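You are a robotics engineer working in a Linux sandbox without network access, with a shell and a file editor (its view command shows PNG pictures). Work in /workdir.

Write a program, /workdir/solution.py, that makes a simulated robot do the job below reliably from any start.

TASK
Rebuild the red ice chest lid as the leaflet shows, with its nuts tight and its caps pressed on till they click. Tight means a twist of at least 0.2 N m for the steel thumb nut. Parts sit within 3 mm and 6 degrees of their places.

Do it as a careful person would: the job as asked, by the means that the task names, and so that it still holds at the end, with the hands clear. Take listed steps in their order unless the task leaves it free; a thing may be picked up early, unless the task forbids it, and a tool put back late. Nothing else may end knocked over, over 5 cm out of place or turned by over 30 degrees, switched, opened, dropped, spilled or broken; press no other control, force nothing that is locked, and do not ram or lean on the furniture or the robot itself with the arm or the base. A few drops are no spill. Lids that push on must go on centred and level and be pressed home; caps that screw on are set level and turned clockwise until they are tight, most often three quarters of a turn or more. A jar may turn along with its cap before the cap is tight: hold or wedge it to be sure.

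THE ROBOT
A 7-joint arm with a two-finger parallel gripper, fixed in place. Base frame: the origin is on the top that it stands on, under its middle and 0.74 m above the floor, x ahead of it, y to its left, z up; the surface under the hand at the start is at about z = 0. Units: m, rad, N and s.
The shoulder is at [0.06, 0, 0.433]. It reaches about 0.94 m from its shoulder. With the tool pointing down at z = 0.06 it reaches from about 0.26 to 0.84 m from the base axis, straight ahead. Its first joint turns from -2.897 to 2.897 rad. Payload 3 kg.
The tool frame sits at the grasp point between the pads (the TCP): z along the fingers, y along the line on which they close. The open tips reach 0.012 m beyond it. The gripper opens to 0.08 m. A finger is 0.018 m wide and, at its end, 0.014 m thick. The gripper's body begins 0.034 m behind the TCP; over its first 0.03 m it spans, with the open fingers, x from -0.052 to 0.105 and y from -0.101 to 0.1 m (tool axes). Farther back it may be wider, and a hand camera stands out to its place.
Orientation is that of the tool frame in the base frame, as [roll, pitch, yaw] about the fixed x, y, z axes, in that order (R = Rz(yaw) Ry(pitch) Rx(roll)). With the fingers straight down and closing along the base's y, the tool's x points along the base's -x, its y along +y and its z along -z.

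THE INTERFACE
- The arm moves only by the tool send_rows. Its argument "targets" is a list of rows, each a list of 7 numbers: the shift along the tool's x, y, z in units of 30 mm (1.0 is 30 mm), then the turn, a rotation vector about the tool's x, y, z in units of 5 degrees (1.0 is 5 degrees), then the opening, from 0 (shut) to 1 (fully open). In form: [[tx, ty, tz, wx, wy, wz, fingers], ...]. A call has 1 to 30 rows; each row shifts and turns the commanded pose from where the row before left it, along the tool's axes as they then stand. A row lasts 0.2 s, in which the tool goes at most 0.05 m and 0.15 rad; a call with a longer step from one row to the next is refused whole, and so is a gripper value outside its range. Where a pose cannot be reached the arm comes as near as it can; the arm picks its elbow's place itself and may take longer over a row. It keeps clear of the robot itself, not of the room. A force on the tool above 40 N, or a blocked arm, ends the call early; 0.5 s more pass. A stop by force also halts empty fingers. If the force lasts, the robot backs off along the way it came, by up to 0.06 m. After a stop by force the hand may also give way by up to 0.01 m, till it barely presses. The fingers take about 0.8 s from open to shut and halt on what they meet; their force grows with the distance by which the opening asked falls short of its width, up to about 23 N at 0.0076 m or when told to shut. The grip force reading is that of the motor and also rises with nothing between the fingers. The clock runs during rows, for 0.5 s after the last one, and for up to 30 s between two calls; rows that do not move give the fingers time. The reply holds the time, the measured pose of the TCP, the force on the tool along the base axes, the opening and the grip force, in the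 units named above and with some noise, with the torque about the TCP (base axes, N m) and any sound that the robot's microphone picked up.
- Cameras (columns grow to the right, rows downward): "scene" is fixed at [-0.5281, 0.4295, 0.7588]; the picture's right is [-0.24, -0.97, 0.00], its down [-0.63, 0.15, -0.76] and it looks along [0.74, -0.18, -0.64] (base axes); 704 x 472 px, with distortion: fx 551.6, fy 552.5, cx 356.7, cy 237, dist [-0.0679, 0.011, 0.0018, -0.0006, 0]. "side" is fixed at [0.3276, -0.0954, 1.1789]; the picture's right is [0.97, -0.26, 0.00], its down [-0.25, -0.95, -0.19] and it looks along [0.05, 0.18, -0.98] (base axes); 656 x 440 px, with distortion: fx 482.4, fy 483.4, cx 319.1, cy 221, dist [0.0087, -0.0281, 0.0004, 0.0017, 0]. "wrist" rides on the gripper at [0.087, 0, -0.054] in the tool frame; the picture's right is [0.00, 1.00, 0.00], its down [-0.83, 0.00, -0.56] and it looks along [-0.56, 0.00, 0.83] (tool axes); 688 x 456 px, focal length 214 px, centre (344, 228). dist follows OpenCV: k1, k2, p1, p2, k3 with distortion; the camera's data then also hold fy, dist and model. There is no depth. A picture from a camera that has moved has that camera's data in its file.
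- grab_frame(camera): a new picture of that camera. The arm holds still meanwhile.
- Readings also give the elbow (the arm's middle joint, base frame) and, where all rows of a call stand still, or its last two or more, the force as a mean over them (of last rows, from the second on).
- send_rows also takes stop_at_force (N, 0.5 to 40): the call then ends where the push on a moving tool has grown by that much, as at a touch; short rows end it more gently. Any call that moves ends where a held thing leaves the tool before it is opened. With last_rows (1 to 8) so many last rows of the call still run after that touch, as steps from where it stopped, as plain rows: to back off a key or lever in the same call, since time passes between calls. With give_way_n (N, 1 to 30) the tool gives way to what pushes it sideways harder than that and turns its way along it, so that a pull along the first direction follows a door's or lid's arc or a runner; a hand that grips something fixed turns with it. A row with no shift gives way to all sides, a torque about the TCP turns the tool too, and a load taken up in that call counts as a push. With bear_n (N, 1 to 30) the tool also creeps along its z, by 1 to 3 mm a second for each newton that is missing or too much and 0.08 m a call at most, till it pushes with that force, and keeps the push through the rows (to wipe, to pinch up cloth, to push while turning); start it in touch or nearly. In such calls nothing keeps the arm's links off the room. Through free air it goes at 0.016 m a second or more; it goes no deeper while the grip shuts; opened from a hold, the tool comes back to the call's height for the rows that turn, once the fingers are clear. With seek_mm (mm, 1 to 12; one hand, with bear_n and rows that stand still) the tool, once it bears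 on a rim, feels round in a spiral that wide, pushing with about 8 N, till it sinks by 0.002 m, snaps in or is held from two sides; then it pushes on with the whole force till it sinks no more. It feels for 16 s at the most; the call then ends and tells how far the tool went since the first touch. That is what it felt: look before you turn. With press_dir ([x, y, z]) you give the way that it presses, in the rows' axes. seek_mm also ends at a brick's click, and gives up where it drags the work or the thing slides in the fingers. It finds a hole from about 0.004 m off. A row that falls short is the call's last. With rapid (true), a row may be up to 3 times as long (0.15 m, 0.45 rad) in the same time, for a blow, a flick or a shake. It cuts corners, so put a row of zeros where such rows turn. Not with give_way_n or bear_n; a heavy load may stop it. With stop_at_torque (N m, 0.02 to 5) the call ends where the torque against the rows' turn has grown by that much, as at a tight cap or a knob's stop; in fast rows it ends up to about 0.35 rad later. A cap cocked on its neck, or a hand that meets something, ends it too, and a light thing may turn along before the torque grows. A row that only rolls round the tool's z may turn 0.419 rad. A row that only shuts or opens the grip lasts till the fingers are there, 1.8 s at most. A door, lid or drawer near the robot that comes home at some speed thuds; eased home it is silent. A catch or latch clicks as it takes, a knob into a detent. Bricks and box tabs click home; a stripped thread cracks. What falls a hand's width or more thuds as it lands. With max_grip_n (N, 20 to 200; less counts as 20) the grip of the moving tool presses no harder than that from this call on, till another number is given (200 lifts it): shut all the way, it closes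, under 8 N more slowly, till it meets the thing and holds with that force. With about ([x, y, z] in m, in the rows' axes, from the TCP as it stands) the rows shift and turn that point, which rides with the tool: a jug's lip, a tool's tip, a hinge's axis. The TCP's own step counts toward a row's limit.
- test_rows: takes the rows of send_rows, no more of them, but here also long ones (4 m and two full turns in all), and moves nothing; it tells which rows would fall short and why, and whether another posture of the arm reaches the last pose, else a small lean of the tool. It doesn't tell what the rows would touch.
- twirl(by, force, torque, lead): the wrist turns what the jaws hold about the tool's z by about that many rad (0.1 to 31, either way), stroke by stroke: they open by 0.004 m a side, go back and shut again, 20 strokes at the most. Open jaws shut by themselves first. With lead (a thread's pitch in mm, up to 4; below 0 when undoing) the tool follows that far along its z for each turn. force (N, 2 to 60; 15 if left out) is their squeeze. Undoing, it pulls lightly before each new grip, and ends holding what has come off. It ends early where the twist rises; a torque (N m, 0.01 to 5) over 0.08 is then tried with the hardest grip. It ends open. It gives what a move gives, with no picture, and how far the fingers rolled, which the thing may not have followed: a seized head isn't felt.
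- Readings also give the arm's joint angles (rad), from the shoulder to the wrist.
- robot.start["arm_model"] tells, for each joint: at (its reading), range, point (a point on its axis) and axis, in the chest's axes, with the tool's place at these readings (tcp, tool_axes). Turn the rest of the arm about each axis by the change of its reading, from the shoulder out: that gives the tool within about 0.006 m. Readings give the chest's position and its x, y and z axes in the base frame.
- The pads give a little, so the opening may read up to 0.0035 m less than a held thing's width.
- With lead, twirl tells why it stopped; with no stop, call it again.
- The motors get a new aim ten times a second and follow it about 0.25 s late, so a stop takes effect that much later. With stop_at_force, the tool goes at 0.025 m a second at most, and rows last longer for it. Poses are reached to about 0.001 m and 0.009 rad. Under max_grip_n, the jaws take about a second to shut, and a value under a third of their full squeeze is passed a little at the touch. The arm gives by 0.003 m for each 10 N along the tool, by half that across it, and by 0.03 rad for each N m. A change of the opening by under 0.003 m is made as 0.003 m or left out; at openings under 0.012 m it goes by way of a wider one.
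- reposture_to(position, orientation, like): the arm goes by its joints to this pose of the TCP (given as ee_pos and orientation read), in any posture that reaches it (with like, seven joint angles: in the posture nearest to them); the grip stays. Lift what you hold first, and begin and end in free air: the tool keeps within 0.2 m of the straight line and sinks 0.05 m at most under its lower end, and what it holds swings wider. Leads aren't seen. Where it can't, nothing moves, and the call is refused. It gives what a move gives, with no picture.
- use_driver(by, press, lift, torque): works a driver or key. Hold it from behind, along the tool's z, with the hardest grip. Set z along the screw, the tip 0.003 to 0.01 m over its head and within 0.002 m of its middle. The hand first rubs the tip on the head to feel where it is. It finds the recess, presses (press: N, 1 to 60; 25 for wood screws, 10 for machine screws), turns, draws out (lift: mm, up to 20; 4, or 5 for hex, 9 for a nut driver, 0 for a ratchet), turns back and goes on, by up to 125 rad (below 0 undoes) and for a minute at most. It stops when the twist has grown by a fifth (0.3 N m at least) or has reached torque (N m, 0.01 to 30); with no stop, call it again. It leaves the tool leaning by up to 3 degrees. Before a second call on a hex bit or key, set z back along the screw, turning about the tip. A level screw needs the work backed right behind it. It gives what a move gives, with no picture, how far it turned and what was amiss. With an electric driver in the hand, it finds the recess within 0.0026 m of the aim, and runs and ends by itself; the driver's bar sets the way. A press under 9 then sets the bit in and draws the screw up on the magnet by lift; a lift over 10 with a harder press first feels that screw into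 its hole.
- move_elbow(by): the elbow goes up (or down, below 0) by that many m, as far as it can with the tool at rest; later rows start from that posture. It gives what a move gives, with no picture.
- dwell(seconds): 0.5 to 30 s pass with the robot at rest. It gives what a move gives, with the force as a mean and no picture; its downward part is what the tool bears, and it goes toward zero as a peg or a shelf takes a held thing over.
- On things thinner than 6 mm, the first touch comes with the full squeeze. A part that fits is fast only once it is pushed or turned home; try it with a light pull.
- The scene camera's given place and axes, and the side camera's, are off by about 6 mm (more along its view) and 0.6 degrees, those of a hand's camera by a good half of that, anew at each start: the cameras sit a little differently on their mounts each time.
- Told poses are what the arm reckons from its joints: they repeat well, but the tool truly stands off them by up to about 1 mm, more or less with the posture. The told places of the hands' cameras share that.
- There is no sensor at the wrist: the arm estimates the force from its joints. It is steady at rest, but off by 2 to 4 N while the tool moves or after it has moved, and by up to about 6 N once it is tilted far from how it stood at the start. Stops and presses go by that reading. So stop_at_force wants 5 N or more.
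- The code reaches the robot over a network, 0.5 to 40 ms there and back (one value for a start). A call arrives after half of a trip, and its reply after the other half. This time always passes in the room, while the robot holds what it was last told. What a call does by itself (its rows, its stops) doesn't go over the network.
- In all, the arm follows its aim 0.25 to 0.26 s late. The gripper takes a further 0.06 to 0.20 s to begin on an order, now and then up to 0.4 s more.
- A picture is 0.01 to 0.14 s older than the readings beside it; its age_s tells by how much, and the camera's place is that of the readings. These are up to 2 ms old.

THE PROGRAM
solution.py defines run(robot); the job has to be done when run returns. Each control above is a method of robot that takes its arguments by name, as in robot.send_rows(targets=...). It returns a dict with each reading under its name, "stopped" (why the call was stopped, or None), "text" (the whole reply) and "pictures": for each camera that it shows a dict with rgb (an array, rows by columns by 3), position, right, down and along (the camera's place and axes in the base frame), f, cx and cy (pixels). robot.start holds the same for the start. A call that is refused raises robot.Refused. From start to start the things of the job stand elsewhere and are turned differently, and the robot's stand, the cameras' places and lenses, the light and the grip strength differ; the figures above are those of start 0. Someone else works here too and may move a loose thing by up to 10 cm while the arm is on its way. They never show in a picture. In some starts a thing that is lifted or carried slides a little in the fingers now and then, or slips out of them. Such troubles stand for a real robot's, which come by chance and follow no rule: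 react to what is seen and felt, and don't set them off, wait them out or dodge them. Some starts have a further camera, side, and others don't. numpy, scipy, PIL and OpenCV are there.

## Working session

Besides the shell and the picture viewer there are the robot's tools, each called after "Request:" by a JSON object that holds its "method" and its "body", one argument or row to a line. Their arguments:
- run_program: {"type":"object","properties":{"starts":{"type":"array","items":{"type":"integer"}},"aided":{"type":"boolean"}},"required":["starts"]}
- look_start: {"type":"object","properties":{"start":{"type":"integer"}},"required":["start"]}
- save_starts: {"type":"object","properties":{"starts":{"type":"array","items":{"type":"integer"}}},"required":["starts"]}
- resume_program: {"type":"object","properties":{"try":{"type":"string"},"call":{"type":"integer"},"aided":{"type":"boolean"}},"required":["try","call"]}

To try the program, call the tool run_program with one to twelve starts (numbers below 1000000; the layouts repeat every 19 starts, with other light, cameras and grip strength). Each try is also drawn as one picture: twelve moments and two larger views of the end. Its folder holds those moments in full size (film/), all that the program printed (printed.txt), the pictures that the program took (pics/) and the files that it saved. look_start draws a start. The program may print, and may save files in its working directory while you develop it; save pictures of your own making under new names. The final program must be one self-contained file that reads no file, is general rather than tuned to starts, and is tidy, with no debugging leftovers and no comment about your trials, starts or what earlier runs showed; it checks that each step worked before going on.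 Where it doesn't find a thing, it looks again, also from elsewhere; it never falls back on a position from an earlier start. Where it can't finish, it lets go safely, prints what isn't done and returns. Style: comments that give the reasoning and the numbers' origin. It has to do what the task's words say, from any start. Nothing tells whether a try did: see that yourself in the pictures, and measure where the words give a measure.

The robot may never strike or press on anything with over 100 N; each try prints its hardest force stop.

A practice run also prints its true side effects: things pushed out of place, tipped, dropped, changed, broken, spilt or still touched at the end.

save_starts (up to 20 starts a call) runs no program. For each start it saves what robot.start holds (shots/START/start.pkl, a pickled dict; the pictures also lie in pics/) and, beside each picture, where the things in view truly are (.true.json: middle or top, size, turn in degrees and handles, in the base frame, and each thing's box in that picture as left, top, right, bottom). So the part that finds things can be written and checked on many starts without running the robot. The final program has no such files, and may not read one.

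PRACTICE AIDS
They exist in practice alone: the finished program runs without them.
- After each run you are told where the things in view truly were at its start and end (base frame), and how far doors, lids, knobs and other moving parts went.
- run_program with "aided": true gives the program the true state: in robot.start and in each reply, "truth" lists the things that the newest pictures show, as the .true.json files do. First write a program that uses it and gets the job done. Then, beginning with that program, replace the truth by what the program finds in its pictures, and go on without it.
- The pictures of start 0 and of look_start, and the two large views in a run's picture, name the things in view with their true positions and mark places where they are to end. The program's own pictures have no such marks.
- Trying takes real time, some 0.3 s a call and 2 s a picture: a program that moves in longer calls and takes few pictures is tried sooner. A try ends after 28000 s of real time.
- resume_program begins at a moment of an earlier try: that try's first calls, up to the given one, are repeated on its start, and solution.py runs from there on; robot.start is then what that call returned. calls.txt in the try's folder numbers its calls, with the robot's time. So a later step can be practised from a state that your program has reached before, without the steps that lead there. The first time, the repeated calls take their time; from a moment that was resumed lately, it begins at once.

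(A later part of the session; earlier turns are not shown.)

```bash
cd /workdir; cat dev/src/20_robot.py dev/src/30_shapes.py
```

```text
# ---------------------------------------------------------------------------
# The robot: its shape, its kinematics and its moves.
# ---------------------------------------------------------------------------

DOWN = turn(x=np.pi)   # fingers straight down, the hand camera on the frame's +x side
TIP = 12 * MM          # the fingertips reach this far beyond the TCP
FINGER = 9 * MM        # half a finger's width
WIDE = 80 * MM         # the full opening
AXIS = np.array([0.06, 0.0])  # where the first joint's axis stands

# The robot's own stand, measured in the fixed cameras' pictures: the plate that overhangs the
# table, the foot under it, the arm's base with its column, and the pole on the plate's corner.
PLATE = Box((-0.2, -0.13, 0.073), (0.15, 0.21, 0.1), pad=3 * MM)
STAND = [PLATE,
         Box((0, 0, -0.1), (0, 0, -0.03), pad=0.115),
         Box((-0.04, -0.02, 0.14), (0.05, 0.02, 0.17), pad=0.07),
         Box((0.06, 0, 0.17), (0.06, 0, 0.44), pad=0.075),
         Box((-0.17, 0.165, 0.1), (-0.17, 0.165, 1.5), pad=0.04)]
TABLE = Box((-2, -2, -1), (2, 2, 0))


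def spheres(xs, ys, zs, radius):
    return np.array([(*centre, radius) for centre in product(xs, ys, zs)])


# The hand without its fingers as spheres (x, y, z, radius) in the tool frame: the task's figures,
# refined from side views of the hand, with 2 to 3 mm to spare.
HAND = np.vstack([
    spheres((-0.013, 0.013), np.linspace(-0.094, 0.094, 13), (-0.042,), 0.011),
    spheres((0,), np.linspace(-0.082, 0.082, 9), (-0.06, -0.088), 0.028),
    spheres((-0.044,), (-0.009, 0.009), (-0.048, -0.068), 0.012),     # box on the hand's back
    spheres((0.092,), (0,), (-0.061,), 0.021),                        # camera
    spheres((0.04, 0.06), (0,), (-0.08,), 0.016),                     # its bracket
    spheres((-0.015, 0.015), (-0.068,), (-0.127,), 0.026),            # guiding grip
    spheres((0,), (0,), (-0.13, -0.17, -0.21, -0.25), 0.049)])        # wrist
NOTHING = np.empty((0, 4))
OUT_OF_REACH = "out of reach"


def hand_spheres(opening):
    """The hand with its fingers, which step 13 mm outward between pad and root."""
    y = opening / 2 + np.array([3, 11]) * MM
    sides = np.r_[y, -y]
    return np.vstack([HAND,
                      spheres((-6 * MM, 6 * MM), sides, (9 * MM, 2 * MM, -5 * MM), 3 * MM),
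                      spheres((0,), np.array([-1, 1]) * (opening / 2 + 0.014), (-0.014,), 0.009),
                      spheres((0,), np.array([-1, 1]) * (opening / 2 + 0.019), (-0.027,), 0.011)])


class Kinematics:
    """The arm as robot.start["arm_model"] gives it. All methods take stacks of postures."""

    def __init__(self, start):
        model, chest = start["arm_model"], np.array(start["chest position"])
        self.home = np.array(model["at"])
        self.low, self.high = np.array(model["range"]).T
        self.points = np.array(model["point"]) + chest
        self.axes = unit(np.array(model["axis"]))
        self.tool = shift(*(np.array(model["tcp"]) + chest))
        self.tool[:3, :3] = Rotation.from_matrix(np.array(model["tool_axes"]).T).as_matrix()
        self.cross = [np.cross(np.eye(3), axis) for axis in self.axes]

    def forward(self, q):
        """Tool poses, and a point on each joint's axis with that axis."""
        pose = np.tile(np.eye(4), (len(q), 1, 1))
        points, axes = np.empty((2, len(q), 7, 3))
        for j, k in enumerate(self.cross):
            axes[:, j] = pose[:, :3, :3] @ self.axes[j]
            points[:, j] = pose[:, :3, :3] @ self.points[j] + pose[:, :3, 3]
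            angle = (q[:, j] - self.home[j])[:, None, None]
            pose[:, :3, :3] = pose[:, :3, :3] @ (np.eye(3) + np.sin(angle) * k + (1 - np.cos(angle)) * (k @ k))
            pose[:, :3, 3] = points[:, j] - pose[:, :3, :3] @ self.points[j]
        return pose @ self.tool, points, axes

    def solve(self, goals, q, rounds=40, margin=0.04):
        """Damped least squares from postures q, kept `margin` rad off the joints' ends."""
        low, high = self.low + margin, self.high - margin
        q = np.clip(q, low, high)
        for _ in range(rounds):
            pose, points, axes = self.forward(q)
            twist = Rotation.from_matrix(goals[:, :3, :3] @ pose[:, :3, :3].swapaxes(1, 2)).as_rotvec()
            error = np.hstack([goals[:, :3, 3] - pose[:, :3, 3], 0.3 * twist])
            jacobian = np.concatenate([np.cross(axes, pose[:, None, :3, 3] - points), 0.3 * axes], -1)
            if np.abs(error).max() < 0.05 * MM:
                break
            for _ in range(2):  # the second pass leaves out the joints that push against their ends
                square = jacobian.swapaxes(1, 2) @ jacobian + 2e-4 * np.eye(6)
                step = (jacobian @ np.linalg.solve(square, error[..., None]))[..., 0]
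                stuck = ((q <= low) & (step < 0)) | ((q >= high) & (step > 0))
                jacobian = jacobian * ~stuck[..., None]
            step /= np.maximum(1, np.abs(step).max(1, keepdims=True) / 0.4)
            q = np.clip(q + step, low, high)
        return q, np.abs(error).max(1) < 0.5 * MM

    def seeds(self, goal):
        """Starting postures for a pose: the elbow up, then swung to either side."""
        azimuth = np.arctan2(goal[1, 3] - AXIS[1], goal[0, 3] - AXIS[0])
        roll = wrap(azimuth - np.arctan2(goal[1, 1], goal[0, 1]) + np.pi / 2 + 0.8) - 0.8
        rows = []
        for swing, wrist in ((0, 0), (0.5, -0.9), (-0.5, 0.9), (0.9, -1.6), (-0.9, 1.6), (0, 1.4), (0, -1.4)):
            rows.append([azimuth - swing, 0.6, swing, 2.4, wrist, 0.5, wrap(roll - 0.7 * wrist + 0.8) - 0.8])
        return np.array(rows)

    def links(self, q):
        """Tool poses, and the arm from elbow to wrist as spheres (centres, radii)."""
        pose, points, axes = self.forward(q)
        elbow, wrist, flange = points[:, 3], points[:, 5], points[:, 6]
        along, bulge = axes[:, 4], axes[:, 5]
        centres = [wrist, (wrist + flange) / 2, wrist + 0.075 * bulge, wrist + 0.07 * bulge - 0.09 * along,
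                   wrist + 0.035 * bulge - 0.18 * along, wrist - 0.27 * along, elbow]
        return pose, np.stack(centres, 1), np.array([0.06, 0.05, 0.058, 0.05, 0.055, 0.065, 0.1])


@dataclass(eq=False)
class Way:
    """Tool poses that rows will join, from free air to the work, and the posture at the first."""
    cost: float
    poses: np.ndarray
    posture: np.ndarray
    choice: int = 0   # which of several ends it leads to


class Arm:
    """Plans and makes moves. `obstacles()` gives the boxes that the arm is to keep off."""

    def __init__(self, robot, obstacles):
        self.robot, self.obstacles = robot, obstacles
        self.kinematics = Kinematics(robot.start)
        self.reading = robot.start
        self.aim = self.pose      # the commanded pose, from which the next row starts
        self.fingers = WIDE       # the commanded opening
        self.load = NOTHING       # spheres round what is held, in the tool frame
        self.vain = []            # poses that the arm failed to get to
        self.snaps = 0            # how many the microphone has picked up

    @property
    def pose(self):
        pose = shift(*self.reading["ee_pos"])
        pose[:3, :3] = Rotation.from_euler("xyz", self.reading["orientation"]).as_matrix()
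        return pose

    @property
    def joints(self):
        return np.array(self.reading["joint angles"])

    @property
    def opening(self):
        return self.reading["opening"]

    def told(self, words):
        return words in self.reading["text"]

    @property
    def dropped(self):
        return self.told("left the tool")

    def call(self, control, **arguments):
        try:
            self.reading = getattr(self.robot, control)(**arguments)
        except self.robot.Refused as refusal:
            raise Trouble(f"{control} was refused: {refusal}") from None
        self.snaps += self.told("snap")
        return self.reading["stopped"]

    # -- planning --

    def hand_gap(self, poses, opening, boxes, load=NOTHING, table=True):
        shape = np.vstack([hand_spheres(opening), load])
        return clearance(boxes + STAND + [TABLE] * table, carry(poses, shape[:, :3]), shape[:, 3])

    def gap(self, q, opening, boxes, load=NOTHING):
        """The least gap between the whole arm, in each posture, and everything else."""
        poses, centres, radii = self.kinematics.links(q)
        return np.minimum(self.hand_gap(poses, opening, boxes, load), clearance(boxes + STAND + [TABLE], centres, radii))

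    def postures(self, ways, opening, boxes, load=NOTHING):
        """For each way (poses that rows will join), the best posture at its first pose and its cost.

        The cost is infinite where the arm cannot follow the way clear of the boxes.
        """
        ways = np.array(ways)
        best, cost = np.zeros((len(ways), 7)), np.full(len(ways), np.inf)
        free = np.flatnonzero((self.hand_gap(ways, opening, boxes, load) > 0).all(1))
        if len(free):
            seeds = np.array([self.kinematics.seeds(ways[i, -1]) for i in free])
            owner, q = np.repeat(free, seeds.shape[1]), seeds.reshape(-1, 7)
            # Solve the last pose first, as it is the tightest, and walk back from there.
            room = np.full(len(q), np.inf)
            for k in reversed(range(ways.shape[1])):
                if len(q):
                    last = k == ways.shape[1] - 1
                    new, good = self.kinematics.solve(ways[owner, k], q, 40 if last else 12)
                    good &= last | (np.abs(new - q).max(1) < 1.2)
                    good[good] = self.gap(new[good], opening, boxes, load) > 0
                    room = np.minimum(room, np.minimum(new - self.kinematics.low, self.kinematics.high - new).min(1))
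                    owner, q, room = owner[good], new[good], room[good]
            # An upright elbow and a straight wrist, well off the joints' ends, track rows best.
            # The robot refuses many postures with the elbow far out or the wrist turned over.
            swing, wrist = np.abs(q[:, 2]), np.abs(q[:, 4])
            price = (0.3 * swing + 0.3 * wrist + 4 * np.maximum(0, 0.2 - room) + 0.05 * np.abs(q - self.joints).sum(1)
                     + 3 * np.maximum(0, swing - 0.9) + 2 * ((wrist > 1.7) & (q[:, 5] < -0.12)))
            for i, posture, amount in zip(owner, q, price):
                if amount < cost[i]:
                    best[i], cost[i] = posture, amount
        for pose in self.vain:
            cost[free] += [3 * any(differ(pose, ways[i, k]) < 0.02 for k in (0, -1)) for i in free]
        return best, cost

    def way_in(self, ends, opening, boxes, load, height, prices=0.0):
        """The cheapest way down to one of the tool poses `ends` from `height` above it, or None.

        It leads straight down if it can; under the stand's plate it comes in from the side.
        """
        ends = np.array(ends)
        costs = self.postures(ends[:, None], opening, boxes)[1] + prices
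        usable = [k for k in np.argsort(costs) if np.isfinite(costs[k])]
        for far in (0, 0.04, 0.08, 0.13, 0.2) if usable else ():
            # The side leg's heights clear the table, the cleats, small parts, the foam or the studs.
            moves = [(far * np.cos(angle), far * np.sin(angle), low * MM) for angle in np.arange(0, 360, 30) * DEG
                     for low in (5, 14, 22, 35, 46) if low * MM < height] if far else [(0, 0, height)]
            options = list(product(usable[:3] if far else usable, moves))
            corners = np.array([((x, y, height), (x, y, low), (0, 0, low), (0, 0, 0)) for _, (x, y, low) in options])
            steps = np.linspace(corners[:, :-1], corners[:, 1:], 6, endpoint=False, axis=2).reshape(-1, 18, 3)
            poses = np.repeat(ends[[k for k, _ in options], None], 19, 1)
            poses[:, :18, :3, 3] += steps
            gaps = self.hand_gap(poses[:, 0], opening, boxes, load) - 6 * MM
            for k in (12, 6, 9, 3, 11, 10, 8, 7, 5, 4) if far else ():
                gaps[gaps > 0] = np.minimum(gaps[gaps > 0], self.hand_gap(poses[gaps > 0, k], opening, boxes, load))
            free = gaps > 0
            free[free] = self.hand_gap(poses[free, 13:], opening, [], load, table=False).min(1, initial=1) > 0
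            order = sorted(np.flatnonzero(free), key=lambda i: -gaps[i])[:30]
            if order:
                postures, prizes = self.postures(poses[order][:, (0, 6, 12, 15, 18)], opening, boxes)
                prizes += 4 * far + 100 * np.maximum(0, 4 * MM - gaps[order])
                prizes += np.broadcast_to(prices, len(ends))[[options[i][0] for i in order]]
                best = prizes.argmin()
                if np.isfinite(prizes[best]):
                    corners = (0, 6, 12, 18) if far else (0, 18)
                    return Way(prizes[best], poses[order[best], corners], postures[best], options[order[best]][0])
        return None

    def rolling_room(self, q, opening, boxes):
        """How far the last joint can turn back and forth from a posture, in steps of 10 degrees."""
        room = []
        for way in (-1, 1):
            turned = q + way * np.arange(1, 31)[:, None] * np.eye(7)[6] * 10 * DEG
            free = (turned[:, 6] > self.kinematics.low[6] + 0.05) & (turned[:, 6] < self.kinematics.high[6] - 0.05)
            free &= self.hand_gap(self.kinematics.forward(turned)[0], opening, boxes) > 0
            room.append(int(np.argmin(np.append(free, False))))
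        return room

    def route(self, goal):
        """Postures that lead to the goal posture by straight joint moves in free air."""
        boxes, start = self.obstacles(), self.joints
        ends = np.array([start, goal])
        slack = self.gap(ends, self.opening, boxes, self.load) - 2 * MM

        def free(a, b):
            """Keep 15 mm off, except near an end that is itself closer to something."""
            q = np.linspace(a, b, 3 + int(np.abs(b - a).max() / 0.03))
            poses = self.kinematics.forward(q)[0]
            away = np.abs(q[:, None] - ends).max(-1)
            needed = np.minimum(0.015, (slack + 0.02 * away).min(1))
            sinks = min(poses[0, 2, 3], poses[-1, 2, 3]) - poses[:, 2, 3].min()
            return sinks < 0.04 and all((self.gap(q[k::4], self.opening, boxes, self.load) >= needed[k::4]).all()
                                        for k in (2, 0, 1, 3) if k < len(q))

        if free(start, goal):
            return [goal]
        # Otherwise go by postures above and beside the two ends, the nearest that will do.
        moves = [(0, 0, up) for up in (0.03, 0.07, 0.12, 0.2, 0.3)]
        moves += [(far * np.cos(angle), far * np.sin(angle), up) for far, up, angle in
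                  product((0.08, 0.18), (0.02, 0.07, 0.18), np.arange(0, 360, 60) * DEG)]
        moves.sort(key=lambda move: np.hypot(*move[:2]) + move[2])
        stops = []
        for q, pose in zip(ends, self.kinematics.forward(ends)[0]):
            found, good = self.kinematics.solve(np.array([shift(*move) @ pose for move in moves]),
< truncated lines 278-316 >
...osture(goal, q) if stopped == OUT_OF_REACH else stopped
        # Rows leave the elbow to the robot. Small steps bring it to its place and keep the tool still.
        with suppress(Trouble):
            for like in np.linspace(self.joints, q, 1 + int(np.abs(q - self.joints).max() / 0.25))[1:]:
                stopped = stopped or self.reposture(goal, like)
        return stopped

    def travel(self, pose, posture):
        """Go to a pose in free air."""
        try:
            steps, last = [], self.joints
            for stop in self.route(posture):
                # Short legs keep the tool near the straight line, as reposture_to demands.
                legs = 1 + int(np.abs(stop - last)[:4].max() / 1.1)
                steps += list(np.linspace(last, stop, legs + 1)[1:])
                last = stop
            for q, goal in zip(steps, [*self.kinematics.forward(np.array(steps))[0][:-1], pose]):
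                if stopped := self.leg(goal, q):
                    raise Trouble(f"the arm was stopped on its way: {stopped}")
        except Trouble:
            if not self.dropped:
                self.vain.append(pose)
            raise

    def row(self, start, goal):
        change = inverse(start) @ goal
        twist = Rotation.from_matrix(change[:3, :3]).as_rotvec()
        return [*(change[:3, 3] / 0.03).tolist(), *(twist / (5 * DEG)).tolist(), self.fingers / WIDE]

    def send(self, poses, **options):
        """Send one row for each pose; gives the reason if the tool did not get to the last."""
        for first in range(0, len(poses), 30):
            some = poses[first:first + 30]
            stopped = self.call("send_rows", targets=list(map(self.row, [self.aim] + some, some)), **options)
            if self.told("row's line"):   # after a touch, the commanded pose is as far along as the tool got
                way = unit(some[-1][:3, 3] - self.aim[:3, 3])
                self.aim = shift(*way * (way @ (self.pose[:3, 3] - self.aim[:3, 3]))) @ self.aim
            elif stopped or self.told(OUT_OF_REACH):
                self.aim = self.pose
                stopped = stopped or (OUT_OF_REACH if differ(self.pose, some[-1]) > 2 * MM else None)
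            else:
                self.aim = some[-1]
            if stopped:
                return stopped
        return None

    def move(self, *goals, step=0.025, **options):
        """Go straight through the poses, `step` m and 0.12 rad a row at most."""
        poses = []
        for start, goal in zip((self.aim,) + goals, goals):
            way = goal[:3, 3] - start[:3, 3]
            twist = Rotation.from_matrix(start[:3, :3].T @ goal[:3, :3]).as_rotvec()
            count = 1 + int(max(np.linalg.norm(way) / step, np.linalg.norm(twist) / 0.12))
            poses += [shift(*way * share) @ start @ turn(*twist * share) for share in np.arange(1, count + 1) / count]
        return self.send(poses, **options)

    def rolling(self, start, angle):
        """Poses that roll the tool about its z; rows that do nothing else may turn 0.419 rad each."""
        count = 1 + int(abs(angle) / 0.4)
        return [start @ turn(z=angle * k / count) for k in range(1, count + 1)]

    def roll(self, angle, sink=0.0, **options):
        """Go `sink` along the fingers, then roll."""
        start = self.aim @ shift(z=sink)
        return self.send([start] * bool(sink) + self.rolling(start, angle), **options)

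    def can_roll(self, angle):
        poses = self.rolling(self.aim, angle)
        rows = list(map(self.row, [self.aim] + poses, poses))
        return "every row is in reach" in self.robot.test_rows(targets=rows)["text"]

    def set_fingers(self, opening, **options):
        self.fingers = float(np.clip(opening, 0, WIDE))
        for _ in range(2):   # a stop by force halts the fingers, but makes the hand give way
            if not self.call("send_rows", targets=[[0] * 6 + [self.fingers / WIDE]], **options):
                break
            self.aim = self.pose

# ---------------------------------------------------------------------------
# The things of the job. Sizes are measured in the hand camera's pictures.
# ---------------------------------------------------------------------------

def oblong(left, right, near, far):
    return np.array([(left, near), (right, near), (right, far), (left, far)], float)


def centred(width, length, x=0.0):
    return oblong(x - width / 2, x + width / 2, -length / 2, length / 2)


def circle(radius, x=0.0, y=0.0, sides=24):
    """A polygon whose sides touch the circle."""
    angles = np.arange(sides) * 2 * np.pi / sides
    return np.c_[np.cos(angles), np.sin(angles)] * radius / np.cos(np.pi / sides) + (x, y)


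def along_outline(outline, z, spacing, corner=0.0):
    """Rows of (point, tangent, outward normal) along a counter-clockwise outline, and their sides."""
    rows, sides = [], []
    for side, (a, b) in enumerate(zip(outline, np.roll(outline, -1, 0))):
        length, (tx, ty) = np.linalg.norm(b - a) - 2 * corner, unit(b - a)
        count = max(1, round(length / spacing))
        for place in corner + (np.arange(count) + 0.5) / count * length:
            rows.append([(a[0] + tx * place, a[1] + ty * place, z), (tx, ty, 0), (ty, -tx, 0)])
            sides.append(side)
    return np.array(rows), np.array(sides)


class Solid:
    """A convex outline drawn out from z = low to z = high in a frame."""

    def __init__(self, outline, low, high, frame=np.eye(4), spacing=2 * MM):
        count, up = len(outline), np.array([0, 0, 1.0])
        way = unit(np.roll(outline, -1, 0) - outline)
        normals = np.vstack([np.c_[way[:, 1], -way[:, 0], np.zeros(count)], -up, up])
        offsets = np.r_[(normals[:count, :2] * outline).sum(1), -low, high]
        rows, faces, creases = [], [], []
        for z, lid in ((low, count), (high, count + 1)):
            rim, sides = along_outline(outline, z, spacing)
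            rows += list(rim)
            faces += [(side, lid) for side in sides]
            creases += [True] * len(rim)
        # Upright edges count only where they bound the picture: a drum has no others.
        steps = max(1, round((high - low) / spacing))
        for side, z in product(range(count), low + (np.arange(steps) + 0.5) / steps * (high - low)):
            before = (side - 1) % count
            rows.append([(*outline[side], z), up, unit(normals[side] + normals[before])])
            faces.append((before, side))
            creases.append(False)
        self.rows, self.faces, self.creases = np.array(rows) @ frame[:3, :3].T, np.array(faces), np.array(creases)
        self.rows[:, 0] += frame[:3, 3]
        self.normals = normals @ frame[:3, :3].T
        self.offsets = offsets + self.normals @ frame[:3, 3]
        self.corners = carry(frame, [(*corner, z) for corner in outline for z in (low, high)])

    def box(self, pose=np.eye(4), pad=0.0):
        return Box(self.corners.min(0), self.corners.max(0), pose, pad)

    def edges(self, eye):
        facing = (self.normals @ eye > self.offsets)[self.faces].sum(1)
        return self.rows[(facing == 1) | ((facing == 2) & self.creases)]

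    def covers(self, eye, points):
        """Whether each point lies in this solid, or behind it as seen from the eye."""
        inside = self.offsets + 0.1 * MM - points @ self.normals.T
        rate = (eye - points) @ self.normals.T
        reach = inside / np.where(np.abs(rate) < 1e-12, 1e-12, rate)
        return np.where(rate < 0, reach, 0).max(1).clip(0) < np.where(rate >= 0, reach, 1).min(1)


class Cushion(Solid):
    """A block whose edges are rounded off. Only its outline in a picture is sharp."""

    def __init__(self, width, length, height, rounding=3.6 * MM):
        super().__init__(centred(width, length), 0, height, spacing=3 * MM)
        self.rounding = rounding
        inner = np.array([width, length, height]) / 2 - rounding
        off_corners = (np.abs((self.rows[:, 0] - (0, 0, height / 2)) * self.rows[:, 1]) < inner).all(1)
        self.rows, self.faces = self.rows[off_corners], self.faces[off_corners]
        self.rows[:, 2] = self.normals[self.faces].sum(1)
        self.rows[:, 0] -= rounding * self.rows[:, 2]

    def edges(self, eye):
        inner_faces = self.normals @ eye > self.offsets - self.rounding
        rows = self.rows[inner_faces[self.faces].sum(1) == 1]
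        outward = unit(np.cross(rows[:, 1], rows[:, 0] - eye))
        rows[:, 2] = outward * np.sign((outward * rows[:, 2]).sum(1, keepdims=True))
        rows[:, 0] += self.rounding * rows[:, 2]
        return rows


class Shape:
    """Solids, and marks such as holes on their faces. The origin is on the underside."""

    def __init__(self, solids, marks=()):
        self.solids = solids
        self.marks = np.concatenate([np.empty((0, 3, 3)), *marks])
        self.corners = np.vstack([solid.corners for solid in solids])
        self.middle = (self.corners.min(0) + self.corners.max(0)) / 2
        self.radius, self.height = np.linalg.norm(self.corners[:, :2], axis=1).max(), self.corners[:, 2].max()

    def edges(self, eye):
        """Rows of (point, tangent, outward normal) for all that shows from the eye."""
        rows = []
        for own, shown in [(None, self.marks)] + [(solid, solid.edges(eye)) for solid in self.solids]:
            for solid in self.solids:
                if solid is not own:
                    shown = shown[~solid.covers(eye, shown[:, 0])]
            rows.append(shown)
        return np.concatenate(rows)

    @cached_property
    def spheres(self):
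        """Rows of (x, y, z, radius) that line the underside and each solid's edges, 16 mm apart at most."""
        rows = []
        for box in (solid.box() for solid in self.solids):
            inner = np.maximum(box.half - 3.5 * MM, 0)
            centres = lattice(*[np.linspace(-half, half, 1 + int(np.ceil(half / 0.008))) for half in inner])
            on_edge, centres = (np.abs(centres) == inner).sum(1) > 1, carry(box.frame, centres)
            rows += [(*centre, 4 * MM) for centre in centres[on_edge | (centres[:, 2] < 5 * MM)]]
        return np.array(sorted(rows, key=lambda row: (row[0] // 0.04, row[1])))


def holes(length, *circles):
    """Both mouths of holes (radius, x, y) that run up from the underside, just off the faces."""
    return [along_outline(circle(*(np.array(hole) * MM), sides=12), z * MM, 1)[0]
            for hole, z in product(circles, (-0.2, length + 0.2))]


def block(left, right, near, far, low, high, spacing=2):
    return Solid(oblong(left, right, near, far) * MM, low * MM, high * MM, spacing=spacing * MM)


def drum(radius, low, high, frame=np.eye(4)):
    return Solid(circle(radius * MM), low * MM, high * MM, frame)


# The shell's frame: on the table under its middle, x along it and y toward its hinge side.
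DECK = 26 * MM
POCKET_FLOOR = 8 * MM
STUD_TOP = 43 * MM
POCKETS = [(-88.5 * MM, 92 * MM), (-29.5 * MM, 66 * MM), (29.5 * MM, 66 * MM), (88.5 * MM, 92 * MM)]  # x, length
POCKET_WIDTH = 43 * MM
STUDS = np.array([(-85, 77), (85, 77), (0, -77)]) * MM
POSTS = lattice((-129, 129), (-32, 32)) * MM
RIM = along_outline(centred(292 * MM, 192 * MM), DECK, 6 * MM, corner=15 * MM)[0]
POCKET_RIMS = [along_outline(centred(POCKET_WIDTH, length, x), DECK, 6 * MM, corner=4 * MM)[0] * [[1], [1], [-1]]
               for x, length in POCKETS]
SHELL_SIZE = np.array([148 * MM, 98 * MM, DECK])

KNUCKLE = shift(0, 25 * MM, 6 * MM) @ turn(y=np.pi / 2)
MOUNTING_HOLES = holes(8, (3.85, 0, 0), (2.9, -18, 0), (2.9, 18, 0))
SHAPES = {
    "long foam": Shape([Cushion(41.4 * MM, 90.4 * MM, 30.5 * MM)]),
    "short foam": Shape([Cushion(41.4 * MM, 64.4 * MM, 30.5 * MM)]),
    "hinge": Shape([block(-25, 25, -13, 20, 0, 8), drum(6, -25, -11.5, KNUCKLE), drum(6, 11.5, 25, KNUCKLE)],
                   MOUNTING_HOLES),
    "latch": Shape([block(-26, 26, -24, 13, 0, 8), block(-12.5, 12.5, -29, -24, 0, 10),
                    block(-12.5, 12.5, -35, -24, 10, 15)], MOUNTING_HOLES),
    "nut": Shape([drum(12.1, 8, 18), drum(8, 0, 8)], holes(18, (3.2, 0, 0))),
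    "liner": Shape([block(-141, 141, -47, 47, 0, 4, 6), block(-115.5, 115.5, -52.7, 52.7, 0, 14.6, 6),
                    block(-35, 35, -8.7, 8.7, 14.6, 31, 4)], holes(4, *[(3.8, *post / MM) for post in POSTS])),
    "cap": Shape([drum(8.75, 0, 17)]),
    # For carrying: the bare shell, built round its two middle pockets, and the finished lid.
    "shell": Shape([block(-148, 148, 33, 98, 0, 26), block(-148, 148, -98, -33, 0, 26), block(-8, 8, -33, 33, 0, 26),
                    block(-148, -51, -33, 33, 0, 26), block(51, 148, -33, 33, 0, 26)]
                   + [block(x - 3, x + 3, y - 3, y + 3, 26, 43) for x, y in np.vstack([STUDS, POSTS]) / MM]),
    "lid": Shape([block(-148, 148, -98, 98, 0, 26), block(-141, 141, -53, 53, 26, 41), block(-35, 35, -8.7, 8.7, 41, 57),
                  block(-110, 110, 64, 108, 26, 38), block(-26, 26, -112, -64, 26, 41)]
                 + [block(x - 12, x + 12, y - 12, y + 12, 34, 52) for x, y in STUDS / MM]
                 + [block(x - 9, x + 9, y - 9, y + 9, 30, 47) for x, y in POSTS / MM]),
}
WHOLE = ("shell", "lid")
NEEDED = {"long foam": 2, "short foam": 2, "hinge": 2, "latch": 1, "nut": 3, "liner": 1, "cap": 4}
# Kinds that may be taken for each other from afar, the large ones first.
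RIVALS = (("liner",), ("long foam", "short foam"), ("hinge", "latch"), ("nut", "cap"))
# The turn after which a part looks the same.
PERIOD = {"long foam": np.pi, "short foam": np.pi, "hinge": 2 * np.pi, "latch": 2 * np.pi, "liner": np.pi,
          "nut": 0, "cap": 0, "shell": 2 * np.pi, "lid": 2 * np.pi}
# The heights at which a part shows its footprint. Steel sides mirror the wood: only tops count.
LEVELS = {"long foam": (0.003, 0.029), "short foam": (0.003, 0.029), "hinge": (0.002, 0.008), "latch": (0.008,),
          "liner": (0.001, 0.014), "nut": (0.018,), "cap": (0.004, 0.017)}


@dataclass(eq=False)
class Part:
    kind: str
    pose: np.ndarray
    merit: float = 0.0   # how well it matched its pattern from afar; 1 once it was checked from close by

    @property
    def shape(self):
        return SHAPES[self.kind]

    @property
    def middle(self):
        return carry(self.pose, [self.shape.middle])[0]

    @property
    def awry(self):
        """Whether it lies otherwise than flat on the table."""
        return self.kind not in WHOLE and (self.pose[2, 2] < 0.999 or self.pose[2, 3] > 1 * MM)

    @property
    def spheres(self):
        return np.c_[carry(self.pose, self.shape.spheres[:, :3]), self.shape.spheres[:, 3]]

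    def box(self, pad=0.0):
        return Box(self.shape.corners.min(0), self.shape.corners.max(0), self.pose, pad)

    def boxes(self, pad=0.0):
        return [solid.box(self.pose, pad) for solid in self.shape.solids]

    def within(self, frame):
        """The same part, given that its pose is one in this frame."""
        return Part(self.kind, frame @ self.pose, self.merit)
```

```bash
cd /workdir; sed -n 272,322p dev/src/20_robot.py; cat dev/src/40_vision.py
```

```text
        moves += [(far * np.cos(angle), far * np.sin(angle), up) for far, up, angle in
                  product((0.08, 0.18), (0.02, 0.07, 0.18), np.arange(0, 360, 60) * DEG)]
        moves.sort(key=lambda move: np.hypot(*move[:2]) + move[2])
        stops = []
        for q, pose in zip(ends, self.kinematics.forward(ends)[0]):
            found, good = self.kinematics.solve(np.array([shift(*move) @ pose for move in moves]),
                                                np.tile(q, (len(moves), 1)), 20)
            good &= self.gap(found, self.opening, boxes, self.load) > 0.015
            stops.append([q] + [stop for stop in found[good] if free(q, stop)])
        pairs = sorted(product(range(len(stops[0])), range(len(stops[1]))), key=sum)[1:]
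        for i, j in pairs[:400]:
            if free(stops[0][i], stops[1][j]):
                return [stops[0][i]] * (i > 0) + [stops[1][j]] * (j > 0) + [goal]
        # Last, by an upright posture 0.45 m out and 0.4 m up, where the hand can turn freely.
        for share in (0.5, 0.0, 1.0):
            middle = start + (goal - start) * share
            middle = np.array([middle[0] + middle[2], -0.25, 0, 2.4, 0, 1.0, middle[6] + 0.7 * middle[4]])
            middle = np.clip(middle, self.kinematics.low + 0.1, self.kinematics.high - 0.1)
            ways = [next((k for k, stop in enumerate(side) if free(stop, middle)), None) for side in stops]
            if None not in ways:
                i, j = ways
                return [stops[0][i]] * (i > 0) + [middle] + [stops[1][j]] * (j > 0) + [goal]
        raise Trouble("no free way for the arm")

    # -- moving --

    def reposture(self, goal, q):
        stopped = self.call("reposture_to", position=goal[:3, 3].tolist(), like=q.tolist(),
                            orientation=Rotation.from_matrix(goal[:3, :3]).as_euler("xyz").tolist())
        self.aim = self.pose if stopped else goal
        return stopped

    def leg(self, goal, q):
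        """One straight joint move.

        reposture_to swings the tool at up to 0.4 m/s, which is too brisk with a part in the hand, and
        it is refused close to the robot's stand. Rows then trace the same arc, at 0.1 m/s with a load.
        """
        if not len(self.load):
            with suppress(Trouble):
                return self.reposture(goal, q)
        arc = np.linspace(self.joints, q, 2 + int(np.abs(q - self.joints).max() / 0.2))[1:-1]
        stopped = self.move(*self.kinematics.forward(arc)[0], goal, step=0.02 if len(self.load) else 0.04)
        if stopped:
            return self.reposture(goal, q) if stopped == OUT_OF_REACH else stopped
        # Rows leave the elbow to the robot. Small steps bring it to its place and keep the tool still.
        with suppress(Trouble):
            for like in np.linspace(self.joints, q, 1 + int(np.abs(q - self.joints).max() / 0.25))[1:]:
                stopped = stopped or self.reposture(goal, like)
        return stopped

# ---------------------------------------------------------------------------
# Seeing: pictures, and the fit of a shape's edges to them.
# ---------------------------------------------------------------------------

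class Camera:
    """A lens at a pose whose axes are the picture's right, its down and the line of sight."""

    def __init__(self, picture):
        self.pose = shift(*picture["position"])
        axes = np.stack([picture["right"], picture["down"], picture["along"]], 1)
        self.pose[:3, :3] = Rotation.from_matrix(axes).as_matrix()
        self.focal = np.array([picture["f"], picture.get("fy", picture["f"])], float)
        self.centre = np.array([picture["cx"], picture["cy"]], float)
        self.dist = np.array(picture.get("dist", np.zeros(5)), float)
        self.size = np.array(picture["rgb"].shape[1::-1])

    @property
    def eye(self):
        return self.pose[:3, 3]

    def project(self, points, pose=None):
        """Pixels of points; those behind the lens or far off its axis land outside the picture."""
        pose = self.pose if pose is None else pose
        local = (points - pose[:3, 3]) @ pose[:3, :3]
        flat = local[..., :2] / np.maximum(local[..., 2:], 1e-4)
        if self.dist.any():
            (k1, k2, p1, p2, k3), x, y = self.dist, flat[..., 0], flat[..., 1]
            r2 = np.minimum(x * x + y * y, 4.0)
            radial = 1 + r2 * (k1 + r2 * (k2 + r2 * k3))
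            flat = np.stack([x * radial + 2 * p1 * x * y + p2 * (r2 + 2 * x * x),
                             y * radial + 2 * p2 * x * y + p1 * (r2 + 2 * y * y)], -1)
        return np.clip(flat * self.focal + self.centre, -3000, 3000)

    def meets(self, pixels, z):
        """Where the pixels' rays meet the level z; far away if they point upward."""
        flat = cv2.undistortPoints(((pixels - self.centre) / self.focal).reshape(-1, 1, 2), np.eye(3), self.dist)
        rays = np.c_[flat[:, 0], np.ones(len(flat))].reshape(*pixels.shape[:-1], 3) @ self.pose[:3, :3].T
        return self.eye + rays * (z - self.eye[2]) / np.minimum(rays[..., 2:], -1e-3)


def sample(image, pixels, outside=0):
    """An image's values at pixels given as rows x columns x 2."""
    return cv2.remap(image, pixels.astype(np.float32), None, cv2.INTER_LINEAR, borderValue=[outside] * 3)


def paint(mask, pixels, value):
    """Fill the convex hull of the pixels, to a sixteenth of a pixel."""
    cv2.fillConvexPoly(mask, cv2.convexHull(np.rint(pixels * 16).astype(np.int32)), value, shift=4)


def past_hand(camera, opening):
    """The mask of pixels that look past the hand; `camera` stands in the tool frame.

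    The outlines are those of the fingers and of the body's lower edge, 2 mm larger all round.
    """
    mask = np.ones(camera.size[::-1], np.uint8)
    for side in (-1, 1):
        pad = lattice((-11, 11), (-2, 16), (14, -8))
        root = np.vstack([pad[pad[:, 2] < 0], lattice((-14, 14), (0, 30), (-36,))])
        for corners in (pad, root):
            paint(mask, camera.project((corners * MM + (0, opening / 2, 0)) * (1, side, 1)), 0)
    mask[int(camera.project(np.array([22 * MM, 0, -32 * MM]))[1]):] = 0
    return mask


class View(Camera):
    """A picture with its camera. `clear` marks the pixels that may be used, `screens` what is held.

    `doubt` is how far off it may show a place: 6 mm and 0.6 degrees at a metre, if uncalibrated.
    """

    def __init__(self, picture, mount=np.eye(4), clear=None, doubt=0.017, screens=()):
        super().__init__(picture)
        self.told, self.doubt, self.screens = self.pose, doubt, screens
        self.pose = self.told @ mount
        self.tool = self.posture = None   # of the arm, where it took the picture on purpose
        self.rgb = picture["rgb"].astype(np.float32)
        self.clear = np.ones(self.rgb.shape[:2], np.uint8) if clear is None else clear

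    def shows(self, points, boxes=(), border=3):
        """Whether each point is in the picture, neither behind the hand nor behind a box."""
        clear = cv2.erode(self.clear, np.ones((2 * border + 1,) * 2, np.uint8), borderValue=0)
        shown = sample(clear, self.project(points)[None])[0] > 0
        for box in (*boxes, *self.screens):
            shown &= ~box.hides(self.eye, points)
        return shown

    def table_mask(self, screens):
        """The usable pixels whose rays reach the table's level without meeting a box."""
        columns, rows = np.meshgrid(*[np.arange(2, size, 4) for size in self.size])
        ground = self.meets(np.stack([columns, rows], -1), 0)
        hidden = np.any([box.hides(self.eye, ground) for box in (*screens, *self.screens)], 0).astype(np.uint8)
        return self.clear * (cv2.resize(hidden * 255, tuple(self.size.tolist())) < 40)

    @cached_property
    def tones(self):
        return np.log(cv2.GaussianBlur(self.rgb, (0, 0), 0.7) + 3)

    @property
    def redness(self):
        """About 0.7 on the wooden table, lit or shaded, and 0.1 on the parts."""
        return self.tones[..., 0] - self.tones[..., 1]

    @property
    def blueness(self):
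        return self.tones[..., 2] - self.tones[..., 0]


class EdgeFit:
    """Moves a pose until the edges of a shape lie on edges in the pictures.

    `edges(view, pose)` gives rows of (point, tangent, outward normal) in the thing's own frame.
    `spread` tells for each of the six ways to move (about `pivot`) how far off the pose may be.
    With `bright`, the thing is known to be brighter than what lies outward of its edges.
    """

    STEP = 0.25  # pixels between the samples across an edge

    def __init__(self, views, edges, pose, spread, bright=False, pivot=None):
        self.views, self.edges, self.bright = views, edges, bright
        self.free = np.flatnonzero(spread)
        self.spread = np.array(spread, float)[self.free]
        self.pivot = pose if pivot is None else pivot
        self.rest = inverse(self.pivot) @ pose
        self.change = np.zeros(len(self.free))   # in units of the spread
        self.support, self.count, self.matches = 0.0, 0, []
        self.doubt = self.spread.copy()
        self.search()
        for _ in range(3):
            self.refine()
        self.pose = self.moved(self.change)

    def moved(self, change):
        six = np.zeros(6)
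        six[self.free] = change * self.spread
        return self.pivot @ nudge(six) @ self.rest

    def linearise(self, view):
        """Edge points, their pixels and normals there, and how the free moves shift them."""
        pose = self.moved(self.change)
        rows = self.edges(view, pose)
        points = rows[:, 0]
        pixels = view.project(carry(pose, points))
        along, outward = (view.project(carry(pose, points + rows[:, k] * 0.2 * MM)) - pixels for k in (1, 2))
        normals = unit(along[:, ::-1] * (1, -1))
        normals *= np.where((normals * outward).sum(1) < 0, -1, 1)[:, None]
        shifts = [((view.project(carry(self.moved(self.change + 0.01 * way), points)) - pixels) * normals).sum(1)
                  for way in np.eye(len(self.free))]
        return points, pixels, normals, np.stack(shifts, 1) / 0.01

    def strengths(self, view, pixels, normals, reach):
        """How clear an edge is (0 to 1) at each offset, up to `reach` pixels, along each normal."""
        offsets = np.arange(-reach - 2, reach + 2.01, self.STEP)
        line = pixels[:, None] + offsets[:, None] * normals[:, None]
        along = (normals[:, ::-1] * (1, -1))[:, None]
        profile = sum(sample(view.rgb, line + k * along) for k in (-1.5, -0.5, 0.5, 1.5)) / 4
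        slope = gaussian_filter1d(profile, 0.6 / self.STEP, axis=1, order=1) / self.STEP
        slope = np.maximum(-slope[..., 1], 0) * 1.7 if self.bright else np.linalg.norm(slope, axis=-1)
        cut = int(2 / self.STEP)
        # Grain and wood texture give 2 to 4 grey levels a pixel, a part's outline 10 and more.
        return (slope / (slope + 10))[:, cut:-cut]

    def search(self):
        """Try a grid over the three freest moves, so that the fit starts on the right edges."""
        found = [(view, *self.linearise(view)[1:]) for view in self.views]
        found = [item for item in found if len(item[1])]
        if not found:
            return
        effect = np.percentile(np.abs(np.vstack([item[3] for item in found])), 90, axis=0)
        counts = np.where(effect >= np.sort(effect)[-3:][0], np.clip(np.ceil(effect), 1, 10), 0).astype(int)
        grid = lattice(*[np.arange(-count, count + 1) / max(count, 1) for count in counts])
        blur = max(0.5, (effect / np.maximum(counts, 1))[counts > 0].max() / 2)
        score = np.zeros(len(grid))
        for view, pixels, normals, shifts in found:
            reach = int(min(effect.sum() + 3, 60))
            strength = gaussian_filter1d(self.strengths(view, pixels, normals, reach), blur / self.STEP, axis=1)
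            index = np.rint((grid @ shifts.T + reach) / self.STEP).astype(int).clip(0, strength.shape[1] - 1)
            score += strength[np.arange(len(pixels)), index].sum(1)
        self.change = grid[np.argmax(score * (1 - 0.02 * (grid ** 2).sum(1)))]

    def refine(self, reach=2):
        """Match each point with the clearest edge near it and solve for the least robust error."""
        self.matches, parts = [], []
        for view in self.views:
            points, pixels, normals, shifts = self.linearise(view)
            if not len(points):
                continue
            strength = self.strengths(view, pixels, normals, reach)
            peak, rows = strength[:, 1:-1].argmax(1) + 1, np.arange(len(points))
            before, best, after = (strength[rows, peak + k] for k in (-1, 0, 1))
            weight = np.where((best >= before) & (best >= after) & (best > 0.2), best, 0)
            between = np.clip(0.5 * (before - after) / np.minimum(before - 2 * best + after, -1e-9), -1, 1)
            offsets = (peak + between) * self.STEP - reach
            parts.append((shifts, offsets, weight))
            good = weight > 0
            self.matches.append((view, points[good], (pixels + offsets[:, None] * normals)[good], normals[good]))
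        if not parts:
            self.support, self.count = 0.0, 0
            return
        shifts, offsets, weight = (np.concatenate(column) for column in zip(*parts))
        step = np.zeros(len(self.free))
        for _ in range(6):
            trust = weight / (1 + ((offsets - shifts @ step) / 0.6) ** 2)
            normal = shifts.T @ (shifts * trust[:, None]) + np.eye(len(step))
            step = np.linalg.solve(normal, shifts.T @ (trust * offsets) - self.change)
        self.change = self.change + step
        self.doubt = np.sqrt(np.diag(np.linalg.inv(normal))) * self.spread
        self.count = int(((weight > 0) & (np.abs(offsets - shifts @ step) < 0.8)).sum())
        self.support = self.count / len(offsets)


def calibrate(matches, mount, shell):
    """The hand camera's true place on its mount, and the shell's pose, from matched edges.

    Views from several sides part the two; the deck's known height fixes the scale.
    """
    def errors(x):
        moved, pose = nudge(x[:6] * MM), shell @ level(*x[6:] * MM)
        misses = [((view.project(carry(pose, points), view.told @ moved) - pixels) * normals).sum(1)
                  for view, points, pixels, normals in matches]
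        return np.concatenate(misses + [x[:3] / 8, x[3:6] / 12])  # twice the mount's stated errors

    first = np.r_[mount[:3, 3], Rotation.from_matrix(mount[:3, :3]).as_rotvec(), 0, 0, 0] / MM
    x = least_squares(errors, first, loss="soft_l1", f_scale=0.3, diff_step=None, max_nfev=25).x
    return nudge(x[:6] * MM), shell @ level(*x[6:] * MM)


def contrast(image):
    """Local contrast, clipped so that no one bright thing outweighs a pattern."""
    return np.clip(image - cv2.GaussianBlur(image, (0, 0), 5), -0.15, 0.15)


def shell_guesses(views, cell=4 * MM):
    """Likely poses of the shell, the best first: its pale deck and darker pockets seen from above."""
    xs = np.arange(-0.9, 0.9, cell)
    ground = np.stack([*np.meshgrid(xs, xs), np.full((len(xs),) * 2, DECK)], -1)
    maps = []
    for view in views:
        pixels = view.project(ground)
        seen = cv2.erode(sample(view.clear, pixels), np.ones((9, 9), np.uint8))
        maps.append(contrast(np.log(sample(view.rgb, pixels)[..., 1] + 4)) * seen)
    u, v = np.meshgrid(*[np.arange(-0.2, 0.2 + cell / 2, cell)] * 2)
    found = []
    for yaw in np.arange(0, 180, 3) * DEG:
        x, y = np.abs(u * np.cos(yaw) + v * np.sin(yaw)), np.abs(v * np.cos(yaw) - u * np.sin(yaw))
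        pattern = ((x < SHELL_SIZE[0]) & (y < SHELL_SIZE[1])).astype(np.float32)
        for middle, length in POCKETS:
            pattern[(np.abs(x - middle) < POCKET_WIDTH / 2) & (y < length / 2)] = 0.6
        pattern = contrast(pattern)
        score = sum(np.maximum(cv2.filter2D(image, -1, pattern), 0) for image in maps) / (pattern ** 2).sum()
        for _ in range(3):
            _, best, _, (column, row) = cv2.minMaxLoc(score)
            found.append((best, level(xs[column], xs[row], yaw)))
            cv2.circle(score, (column, row), 12, 0, -1)
    guesses = []
    for _, pose in sorted(found, key=lambda item: -item[0]):
        if all(apart(pose, other) > 0.05 for other in guesses):
            guesses.append(pose)
    return guesses
```

```bash
cd /workdir; cat dev/src/45_finding.py
```

```text
def part_edges(kind, screens=()):
    """For EdgeFit: the edges of a part that show in a view."""
    def edges(view, pose):
        rows = SHAPES[kind].edges(carry(inverse(pose), [view.eye])[0])
        return rows[view.shows(carry(pose, rows[:, 0]), [*STAND, *screens])]
    return edges


def swing_of(part, doubt):
    """The turn that moves a part's rim by `doubt`, 12 degrees at most; none for an upright drum."""
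    return min(12 * DEG, doubt / part.shape.radius) if PERIOD[part.kind] or abs(part.pose[2, 2]) < 0.999 else 0


def fit_part(views, part, doubt, screens=(), rise=0.0, lean=0.0):
    """Fit a part that may have slid by `doubt`, and may lie higher or lower and lean otherwise."""
    return EdgeFit(views, part_edges(part.kind, screens), part.pose,
                   (doubt, doubt, rise, lean, lean, swing_of(part, doubt)), pivot=shift(*part.middle))


def ways_to_lie(kind, spot, doubt, boxes):
    """A part on each face that it can rest on, turned all round, and lowered at a spot onto upright boxes."""
    shape = SHAPES[kind]
    leans = {"nut": [(0, 0), (35, 0), (66, 0), (90, 0), (135, 0), (180, 0)],   # at 66 degrees it rests on both rims
             "cap": [(0, 0), (90, 0), (180, 0)], "liner": [(0, 0)],
             "long foam": [(0, 0), (25, 0), (0, 40), (0, 90), (90, 0)],
             "hinge": [(0, 0), (180, 0), (90, 0), (-90, 0), (0, 90), (0, -90), (30, 0), (-30, 0), (0, 30), (0, -30)]}
    for lean in leans.get(kind, leans["long foam" if "foam" in kind else "hinge"]):
        pose = turn(*np.array(lean) * DEG) @ shift(*-shape.middle)
        step = 2 * swing_of(Part(kind, pose), doubt) or 2 * np.pi
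        for yaw in np.arange(0, (PERIOD[kind] if lean == (0, 0) else 0) or 2 * np.pi, step):
            part = Part(kind, level(*spot[:2], yaw) @ pose, 1.0)
            # Only what is under its inner half surely bears it.
            under = carry(part.pose, shape.middle + (shape.spheres[:, :3] - shape.middle) / 2)
            tops = [box.corners()[:, 2].max() for box in boxes if (np.abs(box.local(under)[:, :2]) < box.half[:2]).all(1).any()]
            yield part.within(shift(z=max(tops) - carry(part.pose, shape.corners)[:, 2].min()))


def fit_stray(views, guesses, doubt, screens):
    """The pose that best explains the views, among the guesses and what lies near them; with its support."""
    def better(part, *spread):
        fit = fit_part(views, part, spread[0], screens, *spread[1:])
        return Part(part.kind, fit.pose, fit.support * min(1, fit.count / 40))

    parts = [better(guess, doubt, 4 * MM * guess.awry) for guess in guesses]
    lean = min(20 * DEG, 0.015 / parts[0].shape.radius)
    for keep, scale in ((8, 1), (4, 0.7), (2, 0.4)):
        parts = sorted(parts, key=lambda part: -part.merit)[:keep]
        parts = [max(part, better(part, 4 * MM * scale, 5 * MM * scale, lean * scale), key=lambda part: part.merit)
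                 for part in parts]
    return max(parts, key=lambda part: part.merit)


def changes(before, after):
    """How clearly (0 to 1) each pixel has changed, beyond what exposure or a pixel's shift explains."""
    old, near = before.tones + np.median(after.tones - before.tones), np.ones((3, 3), np.uint8)
    excess = np.maximum(after.tones - cv2.dilate(old, near), cv2.erode(old, near) - after.tones).max(-1)
    return np.clip((excess - 0.05) / 0.1, 0, 1).astype(np.float32)


class Plan:
    """A stretch of table seen from above, merged from several views.

    Each view is thrown onto the levels of a part's top and bottom. What is not wood on both, in
    most views, is a footprint; gloss and knots in the wood move from view to view and drop out.
    """

    CELL = 2 * MM

    def __init__(self, views, frame, low, high, deck_colour, screens):
        """`screens` are boxes that may stand between the cameras and the table."""
        self.views, self.frame, self.low, self.deck_colour = views, frame, np.array(low), deck_colour
        x, y = np.meshgrid(*[np.arange(a, b, self.CELL) for a, b in zip(low, high)])
        self.ground = carry(frame, np.stack([x, y, 0 * x], -1))
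        self.free = np.ones(x.shape, np.uint8)
        self.masks, self.weights = [view.table_mask(screens) for view in views], []
        for view in views:   # near and steep views count most
            distance = np.linalg.norm(self.ground - view.eye, axis=-1)
            self.weights.append((view.eye[2] / distance ** 2) ** 2 * (distance < 0.55))

    def exclude(self, box):
        paint(self.free, (carry(inverse(self.frame), box.corners())[:, :2] - self.low) / self.CELL, 0)

    def merge(self, images, levels):
        """The weighted mean over the views of the least value on the levels; 0.25 where unseen."""
        total, weight = 0.25e-3, 1e-3
        for view, image, mask, share in zip(self.views, images, self.masks, self.weights):
            pixels = [view.project(self.ground + (0, 0, z)) for z in levels]
            share = share * np.min([sample(mask, place) for place in pixels], 0)
            total = total + share * np.min([sample(image, place) for place in pixels], 0)
            weight = weight + share
        return (total / weight).astype(np.float32)

    def footprints(self, kind, levels):
        red, green, blue = self.deck_colour
        if "foam" in kind:   # log(blue / red) lies 0.6 above the deck's on foam, and below it on wood
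            likeness = [(view.blueness - np.log(blue / red) - 0.1) / 0.2 for view in self.views]
        else:                # log(red / green) lies 0.3 (gloss) to 0.6 above the deck's on wood
            likeness = [(np.log(red / green) + 0.28 - view.redness) / 0.16 for view in self.views]
        return self.merge([np.clip(image, 0, 1).astype(np.float32) for image in likeness], levels)

    def pattern(self, kind, yaw):
        """A footprint (sum 1) with a 6 mm ring round it (sum -1)."""
        shape = SHAPES[kind]
        half = int(shape.radius / self.CELL) + 6
        fine = np.zeros((4 * (2 * half + 1),) * 2, np.uint8)
        for solid in shape.solids:
            paint(fine, 4 * (carry(turn(z=yaw), solid.corners)[:, :2] / self.CELL + half) + 1.5, 1)
        ring = cv2.dilate(fine, cv2.getStructuringElement(cv2.MORPH_ELLIPSE, (25, 25))) - fine
        inside, ring = (cv2.resize(image.astype(np.float32), None, fx=0.25, fy=0.25, interpolation=cv2.INTER_AREA)
                        for image in (fine, ring))
        return inside / inside.sum() - ring / ring.sum()

    def match(self, kind, levels):
        """For each cell the best score of the kind's pattern, and its turn."""
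        image = self.footprints(kind, levels) * self.free
        yaws = np.arange(0, PERIOD[kind] + 0.01, (3 if kind == "liner" else 7.5) * DEG)
        scores = np.array([cv2.filter2D(image, -1, self.pattern(kind, yaw), borderType=cv2.BORDER_REPLICATE)
                           for yaw in yaws])
        return scores.max(0), yaws[scores.argmax(0)]

    def best(self, kind, scores, yaws):
        cell = np.unravel_index((scores * self.free).argmax(), scores.shape)
        x, y = self.low + np.array(cell[::-1]) * self.CELL
        return Part(kind, self.frame @ level(x, y, yaws[cell]), scores[cell] * self.free[cell])

    def parts(self):
        """All that looks like a part. Large ones go first, as a small pattern also fits their corners."""
        found = []
        for rivals in RIVALS:
            matches = {kind: self.match(kind, LEVELS[kind]) for kind in rivals}
            while True:
                part = max((self.best(kind, *matches[kind]) for kind in rivals), key=lambda part: part.merit)
                if part.merit < 0.42:   # real parts score 0.55 to 0.9
                    break
                found.append(part)
                self.exclude(part.box(3 * MM))
        return found

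    def likely_spots(self, kind):
        """Where a part of a kind may lie, however turned: its pattern is tried at half its height."""
        matches = self.match(kind, (min(SHAPES[kind].height, 0.022) / 2,))
        for _ in range(3):
            part = self.best(kind, *matches)
            note("spot", part.middle, round(float(part.merit), 2))
            if part.merit > 0.2:
                yield part.middle
            self.exclude(part.box(8 * MM))
```

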